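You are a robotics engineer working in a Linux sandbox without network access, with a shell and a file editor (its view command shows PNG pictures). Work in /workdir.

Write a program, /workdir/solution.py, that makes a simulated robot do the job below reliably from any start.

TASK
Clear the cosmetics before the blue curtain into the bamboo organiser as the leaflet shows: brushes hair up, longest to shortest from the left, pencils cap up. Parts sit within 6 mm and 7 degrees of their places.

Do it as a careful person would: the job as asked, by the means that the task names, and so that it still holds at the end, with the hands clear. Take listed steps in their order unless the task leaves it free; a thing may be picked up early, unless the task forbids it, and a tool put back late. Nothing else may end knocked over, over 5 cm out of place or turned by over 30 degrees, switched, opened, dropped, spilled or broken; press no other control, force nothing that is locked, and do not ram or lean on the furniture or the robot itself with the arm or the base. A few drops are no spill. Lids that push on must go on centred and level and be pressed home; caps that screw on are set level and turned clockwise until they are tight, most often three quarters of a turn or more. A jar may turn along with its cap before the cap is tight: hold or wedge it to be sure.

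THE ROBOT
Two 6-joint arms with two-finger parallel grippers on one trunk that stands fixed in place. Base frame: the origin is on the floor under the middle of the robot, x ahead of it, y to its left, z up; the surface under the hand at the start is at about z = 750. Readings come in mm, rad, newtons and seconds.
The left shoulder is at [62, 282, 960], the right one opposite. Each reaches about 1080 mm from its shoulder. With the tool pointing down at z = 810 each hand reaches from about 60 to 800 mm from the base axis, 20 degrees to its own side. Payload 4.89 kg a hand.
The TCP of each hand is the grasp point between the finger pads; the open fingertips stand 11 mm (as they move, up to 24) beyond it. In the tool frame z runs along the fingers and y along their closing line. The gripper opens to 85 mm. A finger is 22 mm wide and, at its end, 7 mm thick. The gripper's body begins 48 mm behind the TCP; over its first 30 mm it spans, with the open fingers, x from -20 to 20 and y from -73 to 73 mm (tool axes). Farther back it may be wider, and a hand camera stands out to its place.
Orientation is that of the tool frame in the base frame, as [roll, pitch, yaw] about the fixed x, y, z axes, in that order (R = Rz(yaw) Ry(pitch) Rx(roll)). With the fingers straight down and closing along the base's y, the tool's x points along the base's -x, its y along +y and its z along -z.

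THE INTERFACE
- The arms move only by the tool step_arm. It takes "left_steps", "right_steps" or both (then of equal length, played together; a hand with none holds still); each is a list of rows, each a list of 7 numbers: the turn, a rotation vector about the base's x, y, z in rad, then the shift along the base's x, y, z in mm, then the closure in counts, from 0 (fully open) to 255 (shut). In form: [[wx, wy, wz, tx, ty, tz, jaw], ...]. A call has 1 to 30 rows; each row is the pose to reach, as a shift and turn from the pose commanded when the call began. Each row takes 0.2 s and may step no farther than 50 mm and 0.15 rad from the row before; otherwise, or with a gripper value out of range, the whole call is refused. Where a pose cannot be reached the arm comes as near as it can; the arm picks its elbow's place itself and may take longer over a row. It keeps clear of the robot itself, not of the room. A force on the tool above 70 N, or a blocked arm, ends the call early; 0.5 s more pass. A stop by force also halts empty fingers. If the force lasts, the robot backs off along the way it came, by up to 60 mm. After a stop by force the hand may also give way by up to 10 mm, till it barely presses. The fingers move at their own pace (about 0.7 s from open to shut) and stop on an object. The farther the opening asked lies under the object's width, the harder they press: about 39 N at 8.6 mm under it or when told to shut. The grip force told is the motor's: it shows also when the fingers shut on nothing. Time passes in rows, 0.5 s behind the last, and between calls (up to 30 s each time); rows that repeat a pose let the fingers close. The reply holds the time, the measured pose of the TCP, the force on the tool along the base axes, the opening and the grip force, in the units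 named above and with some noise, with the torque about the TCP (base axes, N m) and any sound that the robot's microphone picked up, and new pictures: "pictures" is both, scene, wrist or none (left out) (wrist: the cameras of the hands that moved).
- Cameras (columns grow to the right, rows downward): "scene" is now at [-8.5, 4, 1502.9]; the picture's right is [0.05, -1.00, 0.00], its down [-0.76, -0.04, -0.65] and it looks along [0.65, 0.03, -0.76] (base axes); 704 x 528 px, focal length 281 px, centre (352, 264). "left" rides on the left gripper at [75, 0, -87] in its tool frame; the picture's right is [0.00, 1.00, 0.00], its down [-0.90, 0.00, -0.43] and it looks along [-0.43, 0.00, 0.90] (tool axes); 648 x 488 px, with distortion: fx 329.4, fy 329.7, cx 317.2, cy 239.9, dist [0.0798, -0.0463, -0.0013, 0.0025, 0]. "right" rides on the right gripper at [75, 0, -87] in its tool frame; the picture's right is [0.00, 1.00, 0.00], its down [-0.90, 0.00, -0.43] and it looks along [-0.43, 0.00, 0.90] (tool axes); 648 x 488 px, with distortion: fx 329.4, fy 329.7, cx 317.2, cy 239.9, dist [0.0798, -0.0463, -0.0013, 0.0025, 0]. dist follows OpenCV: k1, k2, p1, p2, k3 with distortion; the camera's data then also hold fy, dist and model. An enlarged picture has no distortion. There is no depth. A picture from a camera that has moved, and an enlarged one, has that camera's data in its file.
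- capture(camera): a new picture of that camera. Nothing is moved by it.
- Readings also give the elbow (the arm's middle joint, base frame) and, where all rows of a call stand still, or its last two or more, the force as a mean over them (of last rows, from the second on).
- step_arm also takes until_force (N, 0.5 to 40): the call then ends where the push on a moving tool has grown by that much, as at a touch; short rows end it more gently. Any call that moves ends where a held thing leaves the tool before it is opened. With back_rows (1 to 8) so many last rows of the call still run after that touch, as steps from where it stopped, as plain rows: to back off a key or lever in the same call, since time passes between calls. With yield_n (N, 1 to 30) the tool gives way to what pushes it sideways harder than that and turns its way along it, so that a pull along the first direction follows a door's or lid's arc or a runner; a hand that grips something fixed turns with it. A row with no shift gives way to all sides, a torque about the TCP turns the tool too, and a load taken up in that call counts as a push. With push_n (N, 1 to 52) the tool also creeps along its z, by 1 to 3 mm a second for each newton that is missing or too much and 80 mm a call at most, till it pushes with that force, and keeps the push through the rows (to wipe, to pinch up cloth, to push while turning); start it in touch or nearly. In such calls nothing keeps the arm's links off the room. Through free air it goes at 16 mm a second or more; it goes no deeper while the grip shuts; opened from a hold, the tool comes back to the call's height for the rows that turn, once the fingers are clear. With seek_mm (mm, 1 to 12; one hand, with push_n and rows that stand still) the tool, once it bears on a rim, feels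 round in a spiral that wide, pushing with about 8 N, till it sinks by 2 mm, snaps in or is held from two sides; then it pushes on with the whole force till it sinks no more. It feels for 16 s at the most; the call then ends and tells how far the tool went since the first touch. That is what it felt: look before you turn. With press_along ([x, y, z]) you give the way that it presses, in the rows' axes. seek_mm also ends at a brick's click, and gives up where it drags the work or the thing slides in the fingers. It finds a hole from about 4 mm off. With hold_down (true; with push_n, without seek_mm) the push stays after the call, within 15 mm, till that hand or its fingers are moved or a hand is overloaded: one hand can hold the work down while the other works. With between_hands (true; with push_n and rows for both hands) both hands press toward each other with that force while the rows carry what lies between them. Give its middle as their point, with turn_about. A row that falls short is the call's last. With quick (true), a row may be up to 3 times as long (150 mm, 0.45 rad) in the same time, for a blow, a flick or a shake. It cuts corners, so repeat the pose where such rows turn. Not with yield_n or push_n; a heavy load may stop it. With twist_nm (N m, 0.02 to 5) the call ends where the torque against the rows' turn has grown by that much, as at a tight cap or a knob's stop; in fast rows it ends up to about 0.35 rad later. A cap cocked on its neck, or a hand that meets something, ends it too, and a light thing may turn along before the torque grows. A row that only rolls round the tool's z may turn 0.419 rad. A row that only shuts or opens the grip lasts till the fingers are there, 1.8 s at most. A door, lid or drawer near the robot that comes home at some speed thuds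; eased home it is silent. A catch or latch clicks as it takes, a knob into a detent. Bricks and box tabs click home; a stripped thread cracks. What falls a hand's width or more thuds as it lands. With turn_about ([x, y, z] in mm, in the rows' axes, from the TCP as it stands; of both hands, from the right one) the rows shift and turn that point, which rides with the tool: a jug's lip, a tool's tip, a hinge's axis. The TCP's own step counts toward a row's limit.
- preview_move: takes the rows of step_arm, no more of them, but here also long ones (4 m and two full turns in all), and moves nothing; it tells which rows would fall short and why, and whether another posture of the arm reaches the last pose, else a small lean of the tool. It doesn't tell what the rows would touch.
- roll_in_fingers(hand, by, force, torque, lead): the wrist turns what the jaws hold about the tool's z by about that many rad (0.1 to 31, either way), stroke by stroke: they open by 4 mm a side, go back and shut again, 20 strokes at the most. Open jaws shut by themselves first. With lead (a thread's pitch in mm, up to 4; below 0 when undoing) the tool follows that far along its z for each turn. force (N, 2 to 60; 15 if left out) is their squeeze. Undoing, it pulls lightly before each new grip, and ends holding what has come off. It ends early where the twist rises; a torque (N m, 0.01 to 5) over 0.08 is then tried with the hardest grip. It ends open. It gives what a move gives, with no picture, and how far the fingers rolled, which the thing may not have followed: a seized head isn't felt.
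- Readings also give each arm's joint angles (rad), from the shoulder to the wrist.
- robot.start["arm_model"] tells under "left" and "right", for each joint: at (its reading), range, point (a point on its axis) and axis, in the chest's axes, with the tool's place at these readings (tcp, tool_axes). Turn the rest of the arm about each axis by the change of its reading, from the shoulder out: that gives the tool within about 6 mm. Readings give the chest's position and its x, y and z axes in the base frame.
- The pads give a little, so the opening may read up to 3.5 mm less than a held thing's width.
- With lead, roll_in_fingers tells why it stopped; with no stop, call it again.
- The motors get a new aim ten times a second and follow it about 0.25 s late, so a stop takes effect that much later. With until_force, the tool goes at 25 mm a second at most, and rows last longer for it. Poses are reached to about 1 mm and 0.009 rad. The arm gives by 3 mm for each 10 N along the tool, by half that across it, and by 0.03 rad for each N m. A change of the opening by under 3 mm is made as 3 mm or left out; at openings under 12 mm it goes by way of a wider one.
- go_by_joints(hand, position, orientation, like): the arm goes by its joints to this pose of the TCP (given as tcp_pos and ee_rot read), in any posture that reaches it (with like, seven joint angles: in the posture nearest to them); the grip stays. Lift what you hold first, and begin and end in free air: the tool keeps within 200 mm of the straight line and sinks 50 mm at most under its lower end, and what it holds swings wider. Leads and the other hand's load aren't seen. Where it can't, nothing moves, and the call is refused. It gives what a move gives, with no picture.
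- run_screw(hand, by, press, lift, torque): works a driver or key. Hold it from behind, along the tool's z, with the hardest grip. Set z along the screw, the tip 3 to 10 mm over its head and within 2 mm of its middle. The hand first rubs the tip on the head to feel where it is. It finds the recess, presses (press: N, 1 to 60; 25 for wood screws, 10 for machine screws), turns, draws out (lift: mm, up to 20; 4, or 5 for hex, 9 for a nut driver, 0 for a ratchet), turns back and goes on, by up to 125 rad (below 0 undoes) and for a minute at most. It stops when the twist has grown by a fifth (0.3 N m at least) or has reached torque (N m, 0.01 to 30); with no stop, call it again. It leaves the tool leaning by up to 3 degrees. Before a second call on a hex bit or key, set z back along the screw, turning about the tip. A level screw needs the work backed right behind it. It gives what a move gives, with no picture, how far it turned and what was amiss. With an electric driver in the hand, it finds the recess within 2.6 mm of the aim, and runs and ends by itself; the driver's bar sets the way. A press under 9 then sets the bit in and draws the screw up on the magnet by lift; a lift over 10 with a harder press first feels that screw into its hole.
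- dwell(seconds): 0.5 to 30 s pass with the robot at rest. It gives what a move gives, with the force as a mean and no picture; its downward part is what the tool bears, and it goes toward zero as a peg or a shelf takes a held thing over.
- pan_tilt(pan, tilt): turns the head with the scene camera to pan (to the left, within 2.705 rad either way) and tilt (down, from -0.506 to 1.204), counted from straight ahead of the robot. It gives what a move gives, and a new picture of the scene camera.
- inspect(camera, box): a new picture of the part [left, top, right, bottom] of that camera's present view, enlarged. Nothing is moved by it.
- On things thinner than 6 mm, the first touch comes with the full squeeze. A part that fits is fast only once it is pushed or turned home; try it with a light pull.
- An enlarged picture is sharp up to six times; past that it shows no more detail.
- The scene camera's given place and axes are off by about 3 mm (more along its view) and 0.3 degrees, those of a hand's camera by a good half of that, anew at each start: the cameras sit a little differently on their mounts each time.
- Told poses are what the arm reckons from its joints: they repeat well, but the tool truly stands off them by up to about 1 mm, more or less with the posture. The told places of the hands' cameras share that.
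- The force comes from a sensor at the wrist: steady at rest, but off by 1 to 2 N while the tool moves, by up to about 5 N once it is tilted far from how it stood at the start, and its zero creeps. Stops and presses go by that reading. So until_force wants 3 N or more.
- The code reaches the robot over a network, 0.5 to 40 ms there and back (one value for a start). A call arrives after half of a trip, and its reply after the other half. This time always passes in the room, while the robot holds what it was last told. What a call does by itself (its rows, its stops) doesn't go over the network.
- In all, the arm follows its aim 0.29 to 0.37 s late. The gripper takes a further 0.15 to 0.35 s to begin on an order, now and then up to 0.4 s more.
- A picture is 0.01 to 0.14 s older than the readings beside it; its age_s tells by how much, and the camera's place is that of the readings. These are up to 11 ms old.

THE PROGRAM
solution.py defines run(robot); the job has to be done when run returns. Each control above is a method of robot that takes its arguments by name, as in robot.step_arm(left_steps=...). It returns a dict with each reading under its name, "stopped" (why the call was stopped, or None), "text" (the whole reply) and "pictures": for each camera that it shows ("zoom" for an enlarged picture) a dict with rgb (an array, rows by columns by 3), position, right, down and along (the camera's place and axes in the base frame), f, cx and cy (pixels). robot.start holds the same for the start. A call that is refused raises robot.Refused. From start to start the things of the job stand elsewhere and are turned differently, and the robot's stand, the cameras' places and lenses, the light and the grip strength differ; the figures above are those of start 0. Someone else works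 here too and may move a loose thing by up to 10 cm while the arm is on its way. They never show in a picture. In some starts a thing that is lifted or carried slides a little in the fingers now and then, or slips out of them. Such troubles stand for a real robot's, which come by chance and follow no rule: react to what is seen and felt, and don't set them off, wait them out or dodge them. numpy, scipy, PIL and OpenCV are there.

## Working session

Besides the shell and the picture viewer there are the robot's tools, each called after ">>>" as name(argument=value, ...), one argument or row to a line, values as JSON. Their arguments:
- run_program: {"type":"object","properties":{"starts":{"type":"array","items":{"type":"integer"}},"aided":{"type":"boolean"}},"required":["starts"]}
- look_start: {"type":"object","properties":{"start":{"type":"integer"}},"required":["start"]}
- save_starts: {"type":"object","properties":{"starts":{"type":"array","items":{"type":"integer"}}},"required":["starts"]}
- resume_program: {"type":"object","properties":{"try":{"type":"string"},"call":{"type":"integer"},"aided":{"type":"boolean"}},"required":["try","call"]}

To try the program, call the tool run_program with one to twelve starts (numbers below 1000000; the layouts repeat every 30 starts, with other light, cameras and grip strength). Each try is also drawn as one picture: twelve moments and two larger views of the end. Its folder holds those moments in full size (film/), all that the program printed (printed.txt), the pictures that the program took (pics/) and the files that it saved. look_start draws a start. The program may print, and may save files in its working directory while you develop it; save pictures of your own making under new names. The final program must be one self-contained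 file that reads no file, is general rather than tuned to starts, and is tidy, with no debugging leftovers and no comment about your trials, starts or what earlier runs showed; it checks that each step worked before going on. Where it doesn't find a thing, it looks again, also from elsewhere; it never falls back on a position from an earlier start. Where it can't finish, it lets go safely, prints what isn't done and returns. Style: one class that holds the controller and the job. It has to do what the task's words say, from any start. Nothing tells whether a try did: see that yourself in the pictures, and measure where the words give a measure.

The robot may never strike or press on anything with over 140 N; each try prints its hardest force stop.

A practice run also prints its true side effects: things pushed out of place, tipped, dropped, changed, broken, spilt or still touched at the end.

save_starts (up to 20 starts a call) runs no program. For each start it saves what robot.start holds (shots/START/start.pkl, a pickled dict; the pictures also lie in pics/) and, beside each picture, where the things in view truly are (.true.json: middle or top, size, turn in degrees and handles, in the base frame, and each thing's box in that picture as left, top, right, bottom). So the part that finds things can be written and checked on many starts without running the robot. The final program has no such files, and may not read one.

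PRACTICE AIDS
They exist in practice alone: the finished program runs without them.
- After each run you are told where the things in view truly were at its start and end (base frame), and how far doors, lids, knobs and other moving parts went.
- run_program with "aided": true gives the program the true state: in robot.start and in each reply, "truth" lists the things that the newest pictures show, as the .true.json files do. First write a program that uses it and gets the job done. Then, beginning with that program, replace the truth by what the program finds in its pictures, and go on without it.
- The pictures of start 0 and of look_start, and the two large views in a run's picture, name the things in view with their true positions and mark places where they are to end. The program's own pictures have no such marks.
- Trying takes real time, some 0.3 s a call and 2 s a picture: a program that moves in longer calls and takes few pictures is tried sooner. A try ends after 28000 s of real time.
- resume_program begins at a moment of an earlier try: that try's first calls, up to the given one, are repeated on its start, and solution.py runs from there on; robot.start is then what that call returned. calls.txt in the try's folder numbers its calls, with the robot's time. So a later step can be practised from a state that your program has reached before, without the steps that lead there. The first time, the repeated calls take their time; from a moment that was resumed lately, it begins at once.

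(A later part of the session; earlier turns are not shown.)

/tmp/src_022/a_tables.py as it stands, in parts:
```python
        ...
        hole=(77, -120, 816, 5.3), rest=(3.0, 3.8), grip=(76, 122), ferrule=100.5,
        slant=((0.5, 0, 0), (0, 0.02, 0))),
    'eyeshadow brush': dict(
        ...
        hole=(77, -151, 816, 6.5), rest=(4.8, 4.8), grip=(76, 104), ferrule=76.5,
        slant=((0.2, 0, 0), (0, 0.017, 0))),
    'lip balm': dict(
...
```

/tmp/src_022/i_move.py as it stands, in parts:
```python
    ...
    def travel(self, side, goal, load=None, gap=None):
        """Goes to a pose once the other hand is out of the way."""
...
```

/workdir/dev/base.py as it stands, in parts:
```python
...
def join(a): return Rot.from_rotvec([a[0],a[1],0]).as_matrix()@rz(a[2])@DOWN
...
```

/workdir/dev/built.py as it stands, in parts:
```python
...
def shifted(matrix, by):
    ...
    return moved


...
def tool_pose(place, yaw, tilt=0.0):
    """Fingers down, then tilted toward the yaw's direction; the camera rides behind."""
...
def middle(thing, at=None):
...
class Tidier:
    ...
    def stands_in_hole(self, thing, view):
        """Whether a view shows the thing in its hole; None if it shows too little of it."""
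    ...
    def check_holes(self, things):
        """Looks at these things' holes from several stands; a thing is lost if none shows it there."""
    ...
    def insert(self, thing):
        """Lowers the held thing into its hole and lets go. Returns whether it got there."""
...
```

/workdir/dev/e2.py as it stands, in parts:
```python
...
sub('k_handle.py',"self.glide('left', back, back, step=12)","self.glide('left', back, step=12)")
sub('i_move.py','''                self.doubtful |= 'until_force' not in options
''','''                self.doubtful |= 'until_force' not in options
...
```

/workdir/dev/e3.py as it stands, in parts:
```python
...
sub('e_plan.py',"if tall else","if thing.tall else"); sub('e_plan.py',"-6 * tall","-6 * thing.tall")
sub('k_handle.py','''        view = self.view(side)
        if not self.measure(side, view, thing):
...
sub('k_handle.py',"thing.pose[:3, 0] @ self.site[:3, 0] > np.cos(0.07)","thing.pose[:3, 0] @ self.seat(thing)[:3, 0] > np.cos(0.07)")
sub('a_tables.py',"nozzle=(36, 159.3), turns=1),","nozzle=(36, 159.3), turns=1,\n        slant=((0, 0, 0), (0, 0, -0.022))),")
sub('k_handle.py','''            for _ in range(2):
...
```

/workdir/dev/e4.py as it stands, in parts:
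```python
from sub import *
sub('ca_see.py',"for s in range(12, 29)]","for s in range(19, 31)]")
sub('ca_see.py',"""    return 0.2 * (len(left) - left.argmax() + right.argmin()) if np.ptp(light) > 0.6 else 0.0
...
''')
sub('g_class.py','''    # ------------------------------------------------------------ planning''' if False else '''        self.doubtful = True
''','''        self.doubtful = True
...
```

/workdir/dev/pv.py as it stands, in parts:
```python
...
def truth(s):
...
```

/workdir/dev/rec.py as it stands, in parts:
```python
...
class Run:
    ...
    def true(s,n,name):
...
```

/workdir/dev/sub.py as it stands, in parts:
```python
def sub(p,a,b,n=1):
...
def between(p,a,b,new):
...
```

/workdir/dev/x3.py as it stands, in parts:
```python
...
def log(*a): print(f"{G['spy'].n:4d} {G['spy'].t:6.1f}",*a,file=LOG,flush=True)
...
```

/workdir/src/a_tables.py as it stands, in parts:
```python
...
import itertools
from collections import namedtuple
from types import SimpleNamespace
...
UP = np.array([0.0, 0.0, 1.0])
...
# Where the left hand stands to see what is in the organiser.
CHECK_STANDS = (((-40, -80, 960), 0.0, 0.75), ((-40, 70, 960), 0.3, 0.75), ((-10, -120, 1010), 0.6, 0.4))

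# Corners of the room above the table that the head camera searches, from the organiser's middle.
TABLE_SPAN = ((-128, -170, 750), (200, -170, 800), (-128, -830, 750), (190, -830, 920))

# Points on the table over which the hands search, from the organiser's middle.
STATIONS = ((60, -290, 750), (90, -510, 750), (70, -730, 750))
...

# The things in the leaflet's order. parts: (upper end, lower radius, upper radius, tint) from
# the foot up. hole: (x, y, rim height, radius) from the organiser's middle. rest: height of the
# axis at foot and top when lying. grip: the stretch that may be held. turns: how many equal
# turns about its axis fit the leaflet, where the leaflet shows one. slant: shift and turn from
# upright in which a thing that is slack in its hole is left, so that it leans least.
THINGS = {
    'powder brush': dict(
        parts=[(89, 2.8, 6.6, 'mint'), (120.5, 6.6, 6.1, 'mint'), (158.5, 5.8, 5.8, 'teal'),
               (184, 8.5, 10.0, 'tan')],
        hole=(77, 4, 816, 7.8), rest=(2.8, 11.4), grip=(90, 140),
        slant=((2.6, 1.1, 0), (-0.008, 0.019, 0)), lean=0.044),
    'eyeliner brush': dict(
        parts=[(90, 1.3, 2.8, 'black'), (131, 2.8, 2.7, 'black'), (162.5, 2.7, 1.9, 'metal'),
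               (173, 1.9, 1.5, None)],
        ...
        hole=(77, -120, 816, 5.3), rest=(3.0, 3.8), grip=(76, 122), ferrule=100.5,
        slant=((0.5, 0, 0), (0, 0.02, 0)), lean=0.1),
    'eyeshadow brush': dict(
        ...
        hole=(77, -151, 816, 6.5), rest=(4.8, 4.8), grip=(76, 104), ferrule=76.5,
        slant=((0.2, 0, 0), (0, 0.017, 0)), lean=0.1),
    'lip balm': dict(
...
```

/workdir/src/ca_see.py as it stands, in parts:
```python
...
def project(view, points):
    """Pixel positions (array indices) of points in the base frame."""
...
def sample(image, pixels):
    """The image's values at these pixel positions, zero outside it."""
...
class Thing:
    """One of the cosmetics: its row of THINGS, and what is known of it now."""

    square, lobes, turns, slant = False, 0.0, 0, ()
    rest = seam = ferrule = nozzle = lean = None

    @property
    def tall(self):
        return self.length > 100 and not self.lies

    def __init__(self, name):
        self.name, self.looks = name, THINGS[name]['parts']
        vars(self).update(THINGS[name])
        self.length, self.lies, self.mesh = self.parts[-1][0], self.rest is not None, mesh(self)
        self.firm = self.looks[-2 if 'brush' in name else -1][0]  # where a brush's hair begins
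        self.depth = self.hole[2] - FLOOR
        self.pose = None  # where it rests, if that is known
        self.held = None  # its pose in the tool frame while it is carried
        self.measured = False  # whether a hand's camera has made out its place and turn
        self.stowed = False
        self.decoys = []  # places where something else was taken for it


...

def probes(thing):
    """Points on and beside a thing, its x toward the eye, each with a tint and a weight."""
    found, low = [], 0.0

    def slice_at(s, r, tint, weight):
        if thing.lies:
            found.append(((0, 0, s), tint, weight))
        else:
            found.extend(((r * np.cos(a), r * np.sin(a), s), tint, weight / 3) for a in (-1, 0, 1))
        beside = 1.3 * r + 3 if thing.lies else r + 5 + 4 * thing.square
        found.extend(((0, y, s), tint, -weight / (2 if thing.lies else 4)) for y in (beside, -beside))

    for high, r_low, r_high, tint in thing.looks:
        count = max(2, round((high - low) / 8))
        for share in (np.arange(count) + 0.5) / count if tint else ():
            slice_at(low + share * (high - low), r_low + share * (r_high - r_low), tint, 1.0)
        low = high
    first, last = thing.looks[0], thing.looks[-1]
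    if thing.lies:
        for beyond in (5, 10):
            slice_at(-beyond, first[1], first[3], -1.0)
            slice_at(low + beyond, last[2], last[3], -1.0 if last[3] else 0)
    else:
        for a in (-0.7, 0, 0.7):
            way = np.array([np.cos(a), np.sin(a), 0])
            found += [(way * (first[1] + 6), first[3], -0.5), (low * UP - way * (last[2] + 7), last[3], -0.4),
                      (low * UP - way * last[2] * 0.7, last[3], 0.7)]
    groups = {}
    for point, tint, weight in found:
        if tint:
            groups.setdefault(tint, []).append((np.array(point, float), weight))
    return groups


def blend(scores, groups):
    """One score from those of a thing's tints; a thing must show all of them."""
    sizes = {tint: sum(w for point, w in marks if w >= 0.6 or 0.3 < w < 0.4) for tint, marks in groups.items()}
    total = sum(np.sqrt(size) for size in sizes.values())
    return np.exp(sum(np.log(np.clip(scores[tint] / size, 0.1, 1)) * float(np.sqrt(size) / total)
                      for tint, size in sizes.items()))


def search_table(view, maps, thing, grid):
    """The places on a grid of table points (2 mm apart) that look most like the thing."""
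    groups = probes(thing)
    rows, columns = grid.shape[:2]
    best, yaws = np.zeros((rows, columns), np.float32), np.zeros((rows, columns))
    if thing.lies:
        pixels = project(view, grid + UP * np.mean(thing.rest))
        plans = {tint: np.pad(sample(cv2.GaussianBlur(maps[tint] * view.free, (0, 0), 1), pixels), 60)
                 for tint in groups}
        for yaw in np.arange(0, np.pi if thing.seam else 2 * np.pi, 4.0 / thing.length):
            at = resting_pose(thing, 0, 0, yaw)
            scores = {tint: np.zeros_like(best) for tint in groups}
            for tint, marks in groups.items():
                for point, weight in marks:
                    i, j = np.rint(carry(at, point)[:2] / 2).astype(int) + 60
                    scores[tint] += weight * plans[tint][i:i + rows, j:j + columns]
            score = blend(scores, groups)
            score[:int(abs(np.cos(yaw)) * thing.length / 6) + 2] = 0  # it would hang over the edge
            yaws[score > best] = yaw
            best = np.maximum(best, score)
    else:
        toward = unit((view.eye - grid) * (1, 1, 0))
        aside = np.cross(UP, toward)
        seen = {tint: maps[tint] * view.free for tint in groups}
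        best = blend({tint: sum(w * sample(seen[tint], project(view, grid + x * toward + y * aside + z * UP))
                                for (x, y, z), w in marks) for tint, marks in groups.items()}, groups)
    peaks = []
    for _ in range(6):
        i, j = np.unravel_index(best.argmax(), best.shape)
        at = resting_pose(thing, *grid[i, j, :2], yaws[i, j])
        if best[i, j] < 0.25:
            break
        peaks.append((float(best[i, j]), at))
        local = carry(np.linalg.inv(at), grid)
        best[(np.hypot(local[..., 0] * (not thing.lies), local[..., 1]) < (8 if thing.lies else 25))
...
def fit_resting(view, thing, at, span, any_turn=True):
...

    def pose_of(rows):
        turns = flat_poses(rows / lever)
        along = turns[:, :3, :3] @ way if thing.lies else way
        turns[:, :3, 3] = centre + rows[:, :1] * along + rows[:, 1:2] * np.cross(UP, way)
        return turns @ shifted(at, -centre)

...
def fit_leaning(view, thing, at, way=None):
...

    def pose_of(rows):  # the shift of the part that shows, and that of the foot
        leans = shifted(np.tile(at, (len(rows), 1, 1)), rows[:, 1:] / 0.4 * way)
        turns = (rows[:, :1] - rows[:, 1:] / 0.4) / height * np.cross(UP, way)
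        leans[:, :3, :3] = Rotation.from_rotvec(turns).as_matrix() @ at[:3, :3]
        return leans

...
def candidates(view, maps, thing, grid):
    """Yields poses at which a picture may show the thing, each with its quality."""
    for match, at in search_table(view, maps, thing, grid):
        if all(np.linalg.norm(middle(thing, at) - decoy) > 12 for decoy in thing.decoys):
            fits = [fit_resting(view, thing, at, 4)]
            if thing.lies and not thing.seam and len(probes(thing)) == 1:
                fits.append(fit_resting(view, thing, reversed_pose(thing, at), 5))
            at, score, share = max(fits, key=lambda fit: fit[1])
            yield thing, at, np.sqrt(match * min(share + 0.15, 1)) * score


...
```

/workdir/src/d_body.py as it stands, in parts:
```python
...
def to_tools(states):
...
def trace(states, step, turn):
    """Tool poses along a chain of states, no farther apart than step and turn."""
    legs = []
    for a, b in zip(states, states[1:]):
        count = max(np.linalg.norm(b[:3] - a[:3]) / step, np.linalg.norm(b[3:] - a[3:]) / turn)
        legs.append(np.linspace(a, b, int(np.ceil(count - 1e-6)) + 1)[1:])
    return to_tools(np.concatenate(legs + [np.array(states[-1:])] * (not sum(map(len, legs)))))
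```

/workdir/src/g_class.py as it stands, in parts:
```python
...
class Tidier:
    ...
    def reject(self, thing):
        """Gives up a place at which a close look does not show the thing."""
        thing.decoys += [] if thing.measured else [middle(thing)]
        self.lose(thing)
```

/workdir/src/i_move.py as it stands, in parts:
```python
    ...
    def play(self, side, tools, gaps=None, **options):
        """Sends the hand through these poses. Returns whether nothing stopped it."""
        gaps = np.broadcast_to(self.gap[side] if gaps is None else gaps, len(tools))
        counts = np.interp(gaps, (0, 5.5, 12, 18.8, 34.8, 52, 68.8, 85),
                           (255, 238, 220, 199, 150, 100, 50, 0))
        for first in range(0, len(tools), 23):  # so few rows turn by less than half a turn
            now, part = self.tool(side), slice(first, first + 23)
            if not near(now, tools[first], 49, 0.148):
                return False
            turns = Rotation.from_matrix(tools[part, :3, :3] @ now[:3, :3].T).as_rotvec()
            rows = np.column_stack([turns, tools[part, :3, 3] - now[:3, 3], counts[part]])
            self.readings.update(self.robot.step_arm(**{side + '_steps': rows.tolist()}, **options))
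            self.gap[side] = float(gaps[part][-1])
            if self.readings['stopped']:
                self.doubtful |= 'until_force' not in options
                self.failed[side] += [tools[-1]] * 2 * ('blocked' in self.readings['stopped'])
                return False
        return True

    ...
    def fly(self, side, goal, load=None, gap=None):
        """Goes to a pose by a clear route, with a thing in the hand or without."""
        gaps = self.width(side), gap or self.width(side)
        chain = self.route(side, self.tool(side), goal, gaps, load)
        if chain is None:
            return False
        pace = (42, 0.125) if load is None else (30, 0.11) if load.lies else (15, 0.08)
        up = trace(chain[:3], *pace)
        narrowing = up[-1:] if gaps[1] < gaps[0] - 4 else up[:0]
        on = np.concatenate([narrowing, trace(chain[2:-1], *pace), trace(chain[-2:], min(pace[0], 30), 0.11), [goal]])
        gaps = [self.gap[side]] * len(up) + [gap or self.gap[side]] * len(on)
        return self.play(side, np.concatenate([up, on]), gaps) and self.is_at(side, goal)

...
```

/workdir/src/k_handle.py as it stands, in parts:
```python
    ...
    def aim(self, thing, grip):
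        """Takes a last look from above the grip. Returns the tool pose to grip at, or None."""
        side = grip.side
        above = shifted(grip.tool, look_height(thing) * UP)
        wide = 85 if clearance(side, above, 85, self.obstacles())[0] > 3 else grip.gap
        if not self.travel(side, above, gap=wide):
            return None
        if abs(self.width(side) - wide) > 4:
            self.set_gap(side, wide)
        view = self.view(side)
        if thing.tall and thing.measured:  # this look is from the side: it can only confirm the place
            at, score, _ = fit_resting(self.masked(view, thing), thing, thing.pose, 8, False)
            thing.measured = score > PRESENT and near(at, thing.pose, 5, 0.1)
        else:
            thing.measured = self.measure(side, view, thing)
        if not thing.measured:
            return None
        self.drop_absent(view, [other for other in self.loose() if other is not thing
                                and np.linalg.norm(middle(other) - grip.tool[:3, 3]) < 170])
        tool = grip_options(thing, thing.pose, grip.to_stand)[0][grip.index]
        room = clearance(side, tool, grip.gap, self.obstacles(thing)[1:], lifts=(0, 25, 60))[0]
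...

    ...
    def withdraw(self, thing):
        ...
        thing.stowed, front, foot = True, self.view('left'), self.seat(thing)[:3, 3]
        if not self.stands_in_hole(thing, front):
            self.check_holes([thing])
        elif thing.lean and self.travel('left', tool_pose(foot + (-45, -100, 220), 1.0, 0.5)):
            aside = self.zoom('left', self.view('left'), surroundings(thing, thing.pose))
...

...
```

```bash
cd /workdir/dev; export OMP_NUM_THREADS=1 OPENBLAS_NUM_THREADS=1; cat q3.py; python3 q3.py 022; python3 q3.py 020; ls ../runs/024_start139; grep -n "lip balm" ../runs/024_start139/log.txt | head
```

```text
from rec import *
import collections
D=collections.defaultdict(list)
for d in sorted(sum([glob.glob(f'/workdir/runs/{p}_*') for p in sys.argv[1:]],[])):
    R=Run(d); o=np.array(truth(int(R.dir.split('start')[1])%30)['bamboo organiser']['centre'][:2])
    for name,spec in THINGS.items():
        last=None
        for n,r in R.pics.items():
            x=R.true(n,name)
            if x and r['things'][name][2]: last=(np.hypot(*(x['centre'][:2]-o-spec['hole'][:2])),x['tilt'],x['centre'][2],x['yaw'])
        if last: D[name].append(last)
for n,v in D.items():
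    v=np.array(v); print(f'{n:20s} n={len(v)} off',np.round(np.sort(v[:,0])[[len(v)//2,-3,-2,-1]],1),'tilt',np.sort(v[:,1])[[len(v)//2,-3,-2,-1]],'z',v[:,2].min(),v[:,2].max(), np.sort(v[:,3]) if THINGS[n].get('turns') else '')
powder brush         n=12 off [5.4 6.3 6.7 6.7] tilt [3. 4. 4. 5.] z 847.0 847.0 
eyeliner brush       n=12 off [4.  4.5 4.5 5. ] tilt [2. 3. 3. 5.] z 842.0 842.0 
eyebrow brush        n=12 off [1.  1.4 2.  2.2] tilt [0. 0. 0. 0.] z 841.0 841.0 
blush brush          n=12 off [1.  1.4 2.  2.2] tilt [0. 0. 0. 0.] z 837.0 837.0 
lip brush            n=12 off [3.2 3.6 4.1 4.1] tilt [4. 4. 4. 5.] z 831.0 831.0 
eyeshadow brush      n=5 off [2.2 2.2 2.8 3.2] tilt [2. 2. 3. 4.] z 820.0 821.0 
lip balm             n=12 off [1.  1.4 2.  2.2] tilt [0. 0. 0. 0.] z 792.0 792.0 [-180. -180. -179.   90.  179.  179.  180.  180.  180.  180.  180.  180.]
eyeliner pen         n=12 off [1.4 2.  2.  2.2] tilt [0. 0. 0. 0.] z 806.0 806.0 
eyebrow pencil       n=12 off [1.  1.4 2.  2.2] tilt [0. 0. 0. 0.] z 795.0 795.0 
lip liner            n=12 off [1.4 1.4 1.4 2. ] tilt [0. 0. 0. 0.] z 798.0 798.0 
toner bottle         n=11 off [1.4 2.2 2.2 2.2] tilt [0. 0. 0. 0.] z 833.0 833.0 
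lotion pump bottle   n=12 off [1.4 2.  2.  2.2] tilt [0. 0. 0. 0.] z 828.0 828.0 [-92. -92. -91. -91. -91. -90. -90. -89. -88. -87. -87. -86.]
face cream jar       n=12 off [1.  1.  1.4 2. ] tilt [0. 0. 0. 0.] z 776.0 776.0 
cleansing balm jar   n=12 off [1.  1.4 2.2 2.2] tilt [0. 0. 0. 0.] z 773.0 773.0 
face powder jar      n=12 off [0.5 1.1 1.1 1.1] tilt [0. 0. 0. 0.] z 775.0 775.0 
foundation bottle    n=12 off [0.5 1.1 1.1 2.1] tilt [0. 0. 0. 0.] z 783.0 783.0 [-91. -91. -90. -90. -90. -90. -90. -90. -90. -90. -90.  91.]
powder brush         n=12 off [5.1 6.1 6.7 6.7] tilt [3. 4. 4. 4.] z 847.0 847.0 
eyeliner brush       n=12 off [4.5 5.1 5.1 5.1] tilt [5. 5. 5. 5.] z 842.0 842.0 
eyebrow brush        n=12 off [1. 1. 1. 1.] tilt [0. 0. 0. 0.] z 841.0 841.0 
blush brush          n=12 off [1.  1.4 1.4 2.2] tilt [0. 0. 0. 0.] z 837.0 837.0 
lip brush            n=12 off [3.6 3.6 3.6 4.1] tilt [3. 4. 4. 5.] z 831.0 831.0 
eyeshadow brush      n=4 off [2.2 2.2 2.2 3. ] tilt [4. 4. 4. 5.] z 820.0 820.0 
lip balm             n=12 off [1.  1.  1.4 1.4] tilt [0. 0. 0. 0.] z 792.0 792.0 [-180. -180. -180. -180. -180. -179. -179. -178. -177.  179.  180.  180.]
eyeliner pen         n=12 off [1.  2.  2.2 2.2] tilt [0. 0. 0. 0.] z 806.0 806.0 
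eyebrow pencil       n=12 off [1.4 1.4 2.2 2.2] tilt [0. 0. 0. 0.] z 795.0 795.0 
lip liner            n=12 off [1.  1.4 1.4 1.4] tilt [0. 0. 0. 0.] z 798.0 798.0 
toner bottle         n=11 off [1.4 2.  2.2 2.2] tilt [0. 0. 0. 0.] z 833.0 833.0 
lotion pump bottle   n=11 off [1.  1.4 2.2 2.2] tilt [0. 0. 0. 0.] z 828.0 828.0 [-93. -91. -91. -91. -91. -90. -90. -89. -88. -88. -86.]
face cream jar       n=11 off [1.  1.4 2.2 2.2] tilt [0. 0. 0. 0.] z 776.0 776.0 
cleansing balm jar   n=11 off [1.  1.  1.  1.4] tilt [0. 0. 0. 0.] z 773.0 773.0 
face powder jar      n=11 off [1.5 1.8 2.1 2.1] tilt [0. 0. 0. 0.] z 775.0 775.0 
foundation bottle    n=10 off [0.5 1.1 1.5 1.5] tilt [0. 0. 0. 0.] z 783.0 783.0 [-91. -90. -90. -90. -90. -90. -90. -90. -90. -90.]
calls.txt
film
film.png
log.txt
pics
printed.txt
rec.pkl
solution.py
19:  35   51.2    fit_resting lip balm (8, True) d [-0.  -0.7 -0.2] score 0.88 share 0.96 true-est [-3.9 -2.   0. ] tilt 90 yaw -178.0
20:  36   51.2    fit_resting lip balm (1.5, False) d [-0.   0.2  0.4] score 0.84 share 0.98 true-est [-3.6 -1.8  0. ] tilt 90 yaw -178.0
21:  36   51.2    fit_resting lip balm (7, False) d [-0.   0.2  0.4] score 0.84 share 0.98 true-est [-3.6 -1.8  0. ] tilt 90 yaw -178.0
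22:  36   51.2    cap_evidence lip balm -2.788
```

```bash
cd /workdir/dev; export OMP_NUM_THREADS=1 OPENBLAS_NUM_THREADS=1; cat > /tmp/f1.py <<'E'
import sys; sys.path.insert(0,'/workdir/dev')
from rec import *
print([ (s,truth(s)['foundation bottle']['yaw']) for s in range(30) if 'foundation bottle' in truth(s)])
print([ (s,truth(s)['lotion pump bottle']['yaw']) for s in range(30) if 'lotion pump bottle' in truth(s)])
for d in sorted(glob.glob('/workdir/runs/022_*')):
    R=Run(d); v=[]
    for n,r in R.pics.items():
        x=R.true(n,'foundation bottle')
        if x and (not v or abs(v[-1][1]-x['yaw'])>3): v.append((n,x['yaw']))
    print(d,v)
print(truth(0)['foundation bottle'], truth(0)['lip balm'])
E
python3 /tmp/f1.py
```

```text
[(0, -84.0), (1, -84.0), (2, 129.0), (3, -84.0), (4, -84.0), (5, -84.0), (6, -84.0), (7, -84.0), (8, -84.0), (9, -75.0), (10, -85.0), (11, -84.0), (12, -84.0), (13, -84.0), (14, -84.0), (15, -84.0), (16, -84.0), (17, -84.0), (18, -81.0), (19, -84.0), (20, -84.0), (21, -84.0), (22, -88.0), (23, -84.0), (24, -84.0), (25, -84.0), (26, -84.0), (27, -93.0), (28, -60.0), (29, -84.0)]
[(0, 101.0), (1, -4.0), (2, 84.0), (3, -90.0), (4, -71.0), (5, -90.0), (6, 72.0), (7, -91.0), (8, -113.0), (9, -90.0), (10, -87.0), (11, -90.0), (12, 165.0), (13, 59.0), (14, 10.0), (15, 1.0), (16, -59.0), (17, -74.0), (18, 101.0), (19, -16.0), (20, 158.0), (21, -90.0), (22, 33.0), (23, 118.0), (24, 179.0), (25, -37.0), (26, -138.0), (27, -174.0), (28, -90.0), (29, -90.0)]
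/workdir/runs/022_start121 [(3, -84.0), (545, -91.0)]
/workdir/runs/022_start122 [(3, 129.0), (596, 121.0), (603, 91.0)]
/workdir/runs/022_start125 [(3, -84.0), (559, -91.0)]
/workdir/runs/022_start133 [(3, -84.0), (514, -90.0)]
/workdir/runs/022_start136 [(3, -84.0), (461, -90.0)]
/workdir/runs/022_start139 [(3, -84.0), (499, -90.0)]
/workdir/runs/022_start142 [(3, -88.0)]
/workdir/runs/022_start145 [(3, -84.0), (497, -90.0)]
/workdir/runs/022_start147 [(3, -93.0)]
/workdir/runs/022_start148 [(3, -60.0), (561, -89.0)]
/workdir/runs/022_start81 [(3, -84.0), (502, -90.0)]
/workdir/runs/022_start99 [(3, -75.0), (437, -90.0)]
{'name': 'foundation bottle', 'centre': [692.0, -18.0, 777.0], 'size': [34.0, 34.0, 54.0], 'yaw': -84.0, 'tilt': 0, 'foot_top_z': [750.0, 804.0], 'box': [567, 147, 608, 193]} {'name': 'lip balm', 'centre': [599.0, 35.0, 757.0], 'size': [14.0, 12.0, 73.0], 'yaw': -174.0, 'tilt': 90, 'foot_top_z': [750.0, 764.0], 'box': [637, 14, 657, 73]}
```

```bash
cd /workdir; export OMP_NUM_THREADS=1 OPENBLAS_NUM_THREADS=1; cat > /tmp/f2.py <<'E'
import sys; sys.path.insert(0,'/workdir/dev')
from rec import *
R=Run('/workdir/runs/024_start139'); v=[]
for n,r in R.pics.items():
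    x=R.true(n,'lip balm')
    if x and (not v or v[-1][1:]!=(x['yaw'],list(x['centre']),x['size'])): v.append((n,x['yaw'],list(x['centre']),x['size']))
for a in v: print(a)
E
python3 /tmp/f2.py; cat runs/024_start139/printed.txt; grep -n "PLAN" runs/024_start139/log.txt
```

```text
(3, -178.0, [659.0, 145.0, 757.0], [14.0, 12.0, 73.0])
(130, 12.0, [659.0, 145.0, 757.0], [14.0, 12.0, 73.0])
t 471 calls 283 
73:  63   70.3 PLAN powder brush -> ('powder brush', 'left', 'room 8.0 gap 23', array([ 735.7, -118. ,  774.9,  -70.5,   -0. ,    0. ]), array([643. ,  21. , 757.1])) 0.2s
85:  80  101.0 PLAN powder brush -> ('powder brush', 'left', 'room 8.0 gap 23', array([643. ,   8.1, 777.2, -89.5, -28.5,   0. ]), None) 0.1s
117: 118  170.6 PLAN eyeliner brush -> ('eyeliner brush', 'left', 'room 7.6 gap 16', array([721.4, 113.9, 777.2, 137.7, -28.5,   0. ]), None) 0.2s
136: 140  211.6 PLAN eyebrow brush -> ('eyebrow brush', 'left', 'room 8.0 gap 21', array([796.8,  19.3, 774.9,   5.2,  -0. ,  -0. ]), array([723. ,  46. , 755.6])) 0.2s
148: 155  236.5 PLAN eyebrow brush -> ('eyebrow brush', 'left', 'room 7.1 gap 21', array([732.3,  46. , 777.2,   0. , -28.5,   0. ]), None) 0.2s
165: 173  268.6 PLAN blush brush -> ('blush brush', 'right', 'room 8.0 gap 25', array([ 852.6, -289.3,  774.9,  -21.5,    0. ,    0. ]), array([703.,  46., 757.])) 0.2s
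177: 190  303.6 PLAN blush brush -> ('blush brush', 'left', 'room 8.0 gap 25', array([715.1,  46. , 777.2,   0. , -28.5,   0. ]), None) 0.2s
194: 210  345.2 PLAN lip brush -> ('lip brush', 'left', 'room 8.0 gap 17', array([ 729.2, -269.9,  777.1,  -34.9,   17.1,    0. ]), array([703. ,  46. , 753.4])) 0.1s
206: 226  374.3 PLAN lip brush -> ('lip brush', 'left', 'room 8.0 gap 17', array([720.5,  46. , 777.2,   0. , -28.5,   0. ]), None) 0.3s
225: 247  409.6 PLAN eyeshadow brush -> ('eyeshadow brush', 'left', 'room 8.0 gap 20', array([819.6,  79.9, 774.9, -19.9,   0. ,   0. ]), array([703. ,  46. , 754.8])) 0.2s
237: 262  434.6 PLAN eyeshadow brush -> ('eyeshadow brush', 'left', 'room 8.0 gap 20', array([729.8,  46. , 777.2,   0. , -28.5,   0. ]), None) 0.3s
```

```bash
cd /workdir; cat src/*.py | awk 'length>100' | wc -l; cat src/*.py | awk 'length>110' | wc -l; cat dev/sub.py; sed -n 200,234p src/d_body.py; python3 -m pyflakes --version; python3 -m pycodestyle --version; python3 -m black --version
```

```text
62
6
def sub(p,a,b,n=1):
    p='/workdir/src/'+p if '/' not in p else p
    s=open(p).read(); assert a in s,(p,a); open(p,'w').write(s.replace(a,b,n))
def between(p,a,b,new):
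    p='/workdir/src/'+p if '/' not in p else p
    s=open(p).read(); i=s.index(a); k=s.index(b,i+1) if b else len(s); open(p,'w').write(s[:i]+new+s[k:])
        via = np.r_[(first + last)[:3] / 2 - (back, 0, 0), (first + share * (last - first))[3:]]
        yield [ends[0], first, via, last, ends[1]]


def safest_way(ends, lifts, power, risk_of):
    """The chain of states along which the risk adds up least, between two ends lifted so far.

    Places on a lattice are searched. Height and turn change with this power of the way gone.
    """
    low, high = np.sort(ends[:, :2], 0) + [[-100], [100]]
    lattice = itertools.product(*map(np.arange, low, high, (20, 20)), range(0, 151, 30))
    nodes = np.concatenate([np.column_stack([ends[:, :2], lifts]), list(lattice)])
    gone, left = (np.linalg.norm(nodes[:, :2] - end[:2], axis=1) + 1e-3 for end in ends)
    shares = np.r_[0, 1, (gone / (gone + left))[2:] ** power]
    states = ends[0] + shares[:, None] * (ends[1] - ends[0])
    states[:, :3] = nodes + states[:, 2:3] * UP
    risks = risk_of(to_tools(states)) + nodes[:, 2] / 30
    a, b = cKDTree(nodes * (1, 1, 2 / 3)).query_pairs(46, output_type='ndarray').T
    lengths = 1 + np.linalg.norm((states[a] - states[b]) * np.repeat((1, 100), 3), axis=1)
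    graph = coo_matrix((lengths * (risks[a] + risks[b]), (a, b)), (len(nodes),) * 2)
    onward, chain = csgraph.dijkstra(graph, False, 1, return_predecessors=True)[1], [0]
    while chain[-1] != 1:
        chain.append(onward[chain[-1]])
    way = states[chain]
    way[1:-1] = (way[:-2] + 4 * way[1:-1] + way[2:]) / 6
    return way


def trace(states, step, turn):
    """Tool poses along a chain of states, no farther apart than step and turn."""
    legs = []
    for a, b in zip(states, states[1:]):
        count = max(np.linalg.norm(b[:3] - a[:3]) / step, np.linalg.norm(b[3:] - a[3:]) / turn)
        legs.append(np.linspace(a, b, int(np.ceil(count - 1e-6)) + 1)[1:])
    return to_tools(np.concatenate(legs + [np.array(states[-1:])] * (not sum(map(len, legs)))))
python3.13: No module named pyflakes
python3.13: No module named pycodestyle
python3.13: No module named black
```

```bash
cd /workdir; cp -r src /tmp/src_024; cat > /tmp/e1.py <<'E'
import sys; sys.path.insert(0,'/workdir/dev')
from sub import *
sub('a_tables.py',"slant=((0.5, 0, 0), (0, 0.02, 0)), lean=0.1),","slant=((0.5, 0, 0), (0, 0.02, 0))),")
sub('a_tables.py',"slant=((0.2, 0, 0), (0, 0.017, 0)), lean=0.1),","slant=((0.2, 0, 0), (0, 0.017, 0))),")
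between('a_tables.py',"# The things in the leaflet's order.","THINGS = {",'''# The things in the leaflet's order.
#   parts    its shape from the foot up: (upper end, lower radius, upper radius, tint)
#   looks    the same for what a camera makes out of it, where that differs
#   square   whether its section is square; lobes: the depth of a three-lobed lid's waves
#   hole     x and y from the organiser's middle, the height of the rim, and the radius
#   rest     the height of its axis at foot and top when it lies; without this, it stands
#   grip     the stretch of its length that may be held
#   seam     where a pencil's cap begins; ferrule: where a black brush's bright band begins
#   nozzle   the reach and the height of a pump's nozzle
#   turns    how many equal turns about its axis fit the leaflet, where the leaflet shows one
#   slant    the shift and turn from upright in which it is let go, so that it settles best
#   lean     how far a brush that is slack in its hole may lean before it is set in anew
''')
sub('a_tables.py',"CHECK_STANDS = (((-40, -80, 960), 0.0, 0.75), ((-40, 70, 960), 0.3, 0.75), ((-10, -120, 1010), 0.6, 0.4))\n",
'''CHECK_STANDS = (((-40, -80, 960), 0.0, 0.75), ((-40, 70, 960), 0.3, 0.75),
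                ((-10, -120, 1010), 0.6, 0.4))

# Where it stands, from the foot of a brush, to see from the side how that leans.
LEAN_STAND = ((-45, -100, 220), 1.0, 0.5)
''')
sub('a_tables.py',"from collections import namedtuple","from collections import Counter, namedtuple")
sub('k_handle.py','''        if not self.stands_in_hole(thing, front):
            self.check_holes([thing])
        elif thing.lean and self.travel('left', tool_pose(foot + (-45, -100, 220), 1.0, 0.5)):''',
'''        place, yaw, tilt = LEAN_STAND
        if not self.stands_in_hole(thing, front):
            self.check_holes([thing])
        elif thing.lean and self.travel('left', tool_pose(foot + place, yaw, tilt)):''')
sub('ca_see.py','''    @property
    def tall(self):
        return self.length > 100 and not self.lies

''','')
sub('ca_see.py',"        self.firm = self.looks","        self.tall = self.length > 100 and not self.lies\n        self.firm = self.looks")
between('ca_see.py',"def probes(thing):","def search_table",'''def probes(thing):
    """Weighted points on and beside a thing, its x toward the eye, by their tints.

    Also returns for each tint what the weights of the points on the thing add up to.
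    """
    found, sizes, low = [], Counter(), 0.0

    def slice_at(s, r, tint, weight):
        if thing.lies:
            found.append(((0, 0, s), tint, weight))
        else:
            found.extend(((r * np.cos(a), r * np.sin(a), s), tint, weight / 3) for a in (-1, 0, 1))
        beside = 1.3 * r + 3 if thing.lies else r + 5 + 4 * thing.square
        against = -weight / (2 if thing.lies else 4)
        found.extend(((0, y, s), tint, against) for y in (beside, -beside))

    for high, r_low, r_high, tint in thing.looks:
        count = max(2, round((high - low) / 8))
        for share in (np.arange(count) + 0.5) / count:
            slice_at(low + share * (high - low), r_low + share * (r_high - r_low), tint, 1.0)
        sizes[tint] += count
        low = high
    (_, r_foot, _, foot_tint), (_, _, r_top, top_tint) = thing.looks[0], thing.looks[-1]
    if thing.lies:
        for beyond in (5, 10):
            slice_at(-beyond, r_foot, foot_tint, -1.0)
            slice_at(low + beyond, r_top, top_tint, -1.0)
    else:
        for a in (-0.7, 0, 0.7):
            way = np.array([np.cos(a), np.sin(a), 0])
            found += [(way * (r_foot + 6), foot_tint, -0.5),
                      (low * UP - way * (r_top + 7), top_tint, -0.4),
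                      (low * UP - way * r_top * 0.7, top_tint, 0.7)]
            sizes[top_tint] += 0.7
    del sizes[None]
    return {tint: [(np.array(point, float), weight) for point, own, weight in found if own == tint]
            for tint in sizes}, sizes


def blend(scores, sizes):
    """One score from those of a thing's tints; a thing must show all of them."""
    total = sum(np.sqrt(size) for size in sizes.values())
    return np.exp(sum(np.log(np.clip(scores[tint] / size, 0.1, 1)) * float(np.sqrt(size) / total)
                      for tint, size in sizes.items()))


''')
sub('ca_see.py',"    groups = probes(thing)\n","    groups, sizes = probes(thing)\n")
sub('ca_see.py',"score = blend(scores, groups)","score = blend(scores, sizes)")
between('ca_see.py',"        best = blend({tint: sum(w *","    peaks = []",'''        scores = {tint: np.zeros_like(best) for tint in groups}
        for tint, marks in groups.items():
            for (x, y, z), weight in marks:
                pixels = project(view, grid + x * toward + y * aside + z * UP)
                scores[tint] += weight * sample(seen[tint], pixels)
        best = blend(scores, sizes)
''')
sub('ca_see.py',"len(probes(thing)) == 1","len(probes(thing)[0]) == 1")
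between('ca_see.py',"    def pose_of(rows):  # the shift of the part","        leans[:, :3, :3] =",'''    def pose_of(rows):
        shown, foot = rows[:, :1], 2.5 * rows[:, 1:]  # the hidden foot is searched in wider steps
        leans = shifted(np.tile(at, (len(rows), 1, 1)), foot * way)
        turns = (shown - foot) / height * np.cross(UP, way)
''')
sub('i_move.py',"                self.failed[side] += [tools[-1]] * 2 * ('blocked' in self.readings['stopped'])\n",
"""                if 'blocked' in self.readings['stopped']:  # this counts as two failed grips
                    self.failed[side] += [tools[-1]] * 2
""")
between('i_move.py',"        on = np.concatenate([narrowing","        gaps = [self.gap",'''        down = trace(chain[-2:], min(pace[0], 30), 0.11)
        on = np.concatenate([narrowing, trace(chain[2:-1], *pace), down, [goal]])
''')
sub('g_class.py',"        thing.decoys += [] if thing.measured else [middle(thing)]\n","        if not thing.measured:\n            thing.decoys.append(middle(thing))\n")
sub('d_body.py',"    return to_tools(np.concatenate(legs + [np.array(states[-1:])] * (not sum(map(len, legs)))))",
"    steps = np.concatenate(legs)\n    return to_tools(steps if len(steps) else np.array(states[-1:]))")
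E
python3 /tmp/e1.py; dev/build.sh; cat > /tmp/c1.py <<'E'
import glob, numpy as np
def load(d):
    g={}; exec(''.join(open(f).read() for f in sorted(glob.glob(d+'/*.py'))),g); return g
A,B=load('/tmp/src_024'),load('/workdir/src')
for n in A['THINGS']:
    a=A['probes'](A['Thing'](n)); b,s=B['probes'](B['Thing'](n))
    sa={t:sum(w for p,w in m if w>=.6 or .3<w<.4) for t,m in a.items()}
    assert set(a)==set(b) and all(abs(sa[t]-s[t])<1e-6 for t in a),(n,sa,s)
    assert all(np.allclose([[*p,w] for p,w in a[t]],[[*p,w] for p,w in b[t]]) for t in a),n
print('same')
E
python3 /tmp/c1.py; grep -n "trace(" src/*.py | cut -c1-150
```

```text
same
src/d_body.py:228:def trace(states, step, turn):
src/h_planner.py:170:            if clearance(side, trace(way, 10, 0.05), gap, solids, balls).min() > 3:
src/h_planner.py:181:            return clearance(side, trace(states, step, 0.07), gap, solids, balls, enough=12.0).min()
src/i_move.py:40:        return self.play(side, trace(states, step, 0.12), gap, **options) and self.is_at(side, goals[-1])
src/i_move.py:59:        up = trace(chain[:3], *pace)
src/i_move.py:61:        down = trace(chain[-2:], min(pace[0], 30), 0.11)
src/i_move.py:62:        on = np.concatenate([narrowing, trace(chain[2:-1], *pace), down, [goal]])
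```

```bash
cd /workdir; cat > /tmp/e2.py <<'E'
import sys; sys.path.insert(0,'/workdir/dev')
from sub import *
between('d_body.py',"    legs = []\n",None,'''    steps = []
    for a, b in zip(states, states[1:]):
        count = max(np.linalg.norm(b[:3] - a[:3]) / step, np.linalg.norm(b[3:] - a[3:]) / turn)
        steps.extend(np.linspace(a, b, int(np.ceil(count - 1e-6)) + 1)[1:])
    return to_tools(np.array(steps or states[-1:]))
''')
E
python3 /tmp/e2.py; dev/build.sh; cd src; awk 'length>100 {print FILENAME":"FNR":"length": "$0}' *.py | cut -c1-140
```

```text
ca_see.py:69:107:             cv2.circle(view.free, (int(pixel[0]), int(pixel[1])), int(view.fx * radius / depth) + 2, 0, -1)
ca_see.py:113:101:     seen = (points[:, 2] > (thing.depth if thing.stowed else -1)) & (points[:, 2] < thing.firm + 0.1)
ca_see.py:147:102:     step = max(1.3 * np.linalg.norm(middle(thing, pose_of(best[None])[0]) - view.eye) / view.fx, 0.55)
ca_see.py:149:111:     for spans, step in rounds + [(np.minimum(reach, step), step / 2), (np.minimum(reach, step / 3), step / 6)]:
ca_see.py:192:105:         maps[tint] = (1 - np.maximum(low - features, features - high).clip(0) / softness).clip(0).prod(2)
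ca_see.py:255:102:         plans = {tint: np.pad(sample(cv2.GaussianBlur(maps[tint] * view.free, (0, 0), 1), pixels), 60)
ca_see.py:362:102:     """Refines the pose of a thing in its hole; a stick may lean along a way, else across the view."""
ca_see.py:406:101:         found = [one for view, maps in tinted if maps for one in candidates(view, maps, thing, grid)]
cb_organiser.py:13:103:     around = np.array([(x, y, z) for x, z in ((-110, TABLE), (114, 816)) for y in range(-160, 161, 20)]
cb_organiser.py:14:103:                       + [(x, y, TABLE + 20 * (y > 0)) for x in range(-90, 1, 10) for y in (-182, 182)])
cb_organiser.py:35:105:             line = np.linspace((*low, top), (*high, top), int(high[1 - axis] - low[1 - axis]) // 6)[1:-1]
cb_organiser.py:59:108:     across = along[:, ::-1] * (1, -1) * (np.linalg.norm(lines[:, 30] - view.eye, axis=1) / view.fx)[:, None]
cb_organiser.py:92:102:     support = min(((np.abs(miss) < 0.7).sum() + 0.3 * max(30 - match.shown, 0)) / max(match.shown, 30)
cb_organiser.py:98:112:     return carry(site, [(x, y, top) for low, high, top in TIERS for x, y in itertools.product(*zip(low, high))])
d_body.py:15:101:         rows.append(np.linspace(a + inset, b - inset, int((b - a - 2 * inset) / radius / 1.5 + 1.9)))
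d_body.py:37:102:             solid(tool, (-20, -75, -90), (20, 75, -25)), solid(tool, (-55, -45, -300), (99, 45, -80))]
d_body.py:63:101:     easy = ((ahead > 195) & (span < 805) & (sign * azimuth > -1.08) & (swing > -0.93) & (swing < 0.8)
d_body.py:78:112:         ring = section(thing, radius)[::4 if radius > 15 else 6] / radius if radius > size else np.zeros((1, 2))
d_body.py:104:101:             solids.append(solid(at, (-r, -r, low + (high - low) * a), (r, r, low + (high - low) * b),
d_body.py:179:103:     tools[:, :3, :3] = Rotation.from_euler('ZYX', states[:, 3:] * (1, -1, 1)).as_matrix() * (-1, 1, -1)
e_plan.py:56:101:             corner = 11 * abs(np.sin(tilt)) + 15 * abs(roll)  # of the fingertips, under their middle
h_planner.py:26:112:             room = clearance(side, tools, gap, solids[1:], lifts=(0, 9, 25, 50, look_height(thing)), enough=8.0)
h_planner.py:27:108:             room[clearance(side, tools, gap, solids[:1] + own, lifts=(1, 25, 50, 75), enough=1.0) < 0] = -99
h_planner.py:81:103:         grips = [grip for side in SIDES for grip in self.grips(side, thing, thing.pose, False, solids)]
h_planner.py:82:106:         return sorted(grips, key=lambda grip: (grip.room < SNUG, -grip.merit - 2 * (grip.side == 'left')))
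h_planner.py:85:102:         """A move to a spot, clear of the spared room, from where the left hand can stow the thing."""
h_planner.py:92:102:                 key = np.round(spots[k] if thing.lies or thing.turns else spots[k][:, 3], 2).tobytes()
h_planner.py:97:106:                     best = Move(thing, grip, spots[k], min(grip.room, then.room), then.merit + grip.merit)
h_planner.py:114:101:         """Yields the least groups of neighbours that keep the hand off a thing, each with a grip."""
h_planner.py:165:102:         lowest, lifts = ends + np.outer((carry_height(load), 15), np.eye(6)[2]), np.arange(0, 150, 10)
h_planner.py:177:106:         solids, balls = self.obstacles(load), load and placed_balls(load.held[None], thing_balls(load))[0]
h_planner.py:186:108:                 overs = [overhead(side, end, max(end[2] + spare, level + rise)) for end in (start, ends[1])]
h_planner.py:188:109:                 if all(room(leg, gap, 10) >= min(room(leg[:1], gap), 2) - 3 for leg, gap in zip(legs, gaps)):
h_planner.py:204:110:         return (load and self.low_route(side, ends, gaps[0], load)) or self.high_route(side, ends, gaps, load)
i_move.py:40:105:         return self.play(side, trace(states, step, 0.12), gap, **options) and self.is_at(side, goals[-1])
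j_look.py:39:106:         return self.prepared('scene', {**pictures[0], 'rgb': np.vstack([np.hstack(row) for row in rows])})
j_look.py:58:108:             self.head = self.prepared('scene', self.robot.pan_tilt(pan=pan, tilt=tilt)['pictures']['scene'])
j_look.py:62:104:                 self.move_site(fit_organiser([close], site, (9, 9, 0, 0.04), 0, (12, 8, 6, 4, 3, 2))[0])
j_look.py:98:110:         close = self.masked(self.zoom('scene', self.head, organiser_corners(self.site), 6.0), organiser=False)
j_look.py:99:103:         self.mount['scene'] += fit_organiser([close], self.site, (0,) * 4, 3.0, (12, 8, 6, 4, 3, 2))[1]
j_look.py:120:106:             finds = [(*scan_table([self.masked(view) for view in views], thing, self.table_grid()), thing)
j_look.py:139:108:             stand = tool_pose(point * (1, 1, 0) - short * way + CRUISE * UP, np.arctan2(way[1], way[0]) / 2)
j_look.py:148:101:         """Tells a black brush from its like by the ferrule, and hands the place to the right one."""
j_look.py:222:103:         """Looks at these things' holes from several stands; a thing is lost if none shows it there."""
j_look.py:225:101:             if things and self.travel('left', tool_pose(carry(self.site, place), yaw, tilt), gap=85):
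k_handle.py:29:102:         if thing.tall and thing.measured:  # this look is from the side: it can only confirm the place
k_handle.py:40:102:         return tool if near(tool, grip.tool, 10, 0.17) and room > -0.5 and not self.doubtful else None
k_handle.py:81:105:             there = there or self.travel(side, shifted(spot @ np.linalg.inv(thing.held), 20 * UP), thing)
k_handle.py:116:105:         if not (self.travel('left', shifted(tool, (rim + 18) * UP), thing) and self.look_at_hole(thing)):
k_handle.py:120:110:             if not (self.holds('left', thing) and self.glide('left', shifted(tool, (rim + 12) * UP), step=6)):
k_handle.py:122:104:             for height, step, force in (rim - 6, 1.2, 4.0), (min(rim - 7, 7), 4.0, 7.0), (-8, 0.8, 3.0):
k_handle.py:141:102:             at, score, _ = fit_leaning(self.masked(aside, thing), thing, thing.pose, foot - front.eye)
k_handle.py:146:102:             thing.stowed = thing.stowed and thing.pose[:3, 0] @ self.seat(thing)[:3, 0] > np.cos(0.07)
k_handle.py:169:103:             if not (thing.stowed and thing.lean and np.arccos(thing.pose[2, 2]) > leniency * thing.lean
k_handle.py:199:105:                 self.feel_down(side, shifted(self.tool(side), (TABLE - self.tool(side)[2, 3]) * UP), 2.0)
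```

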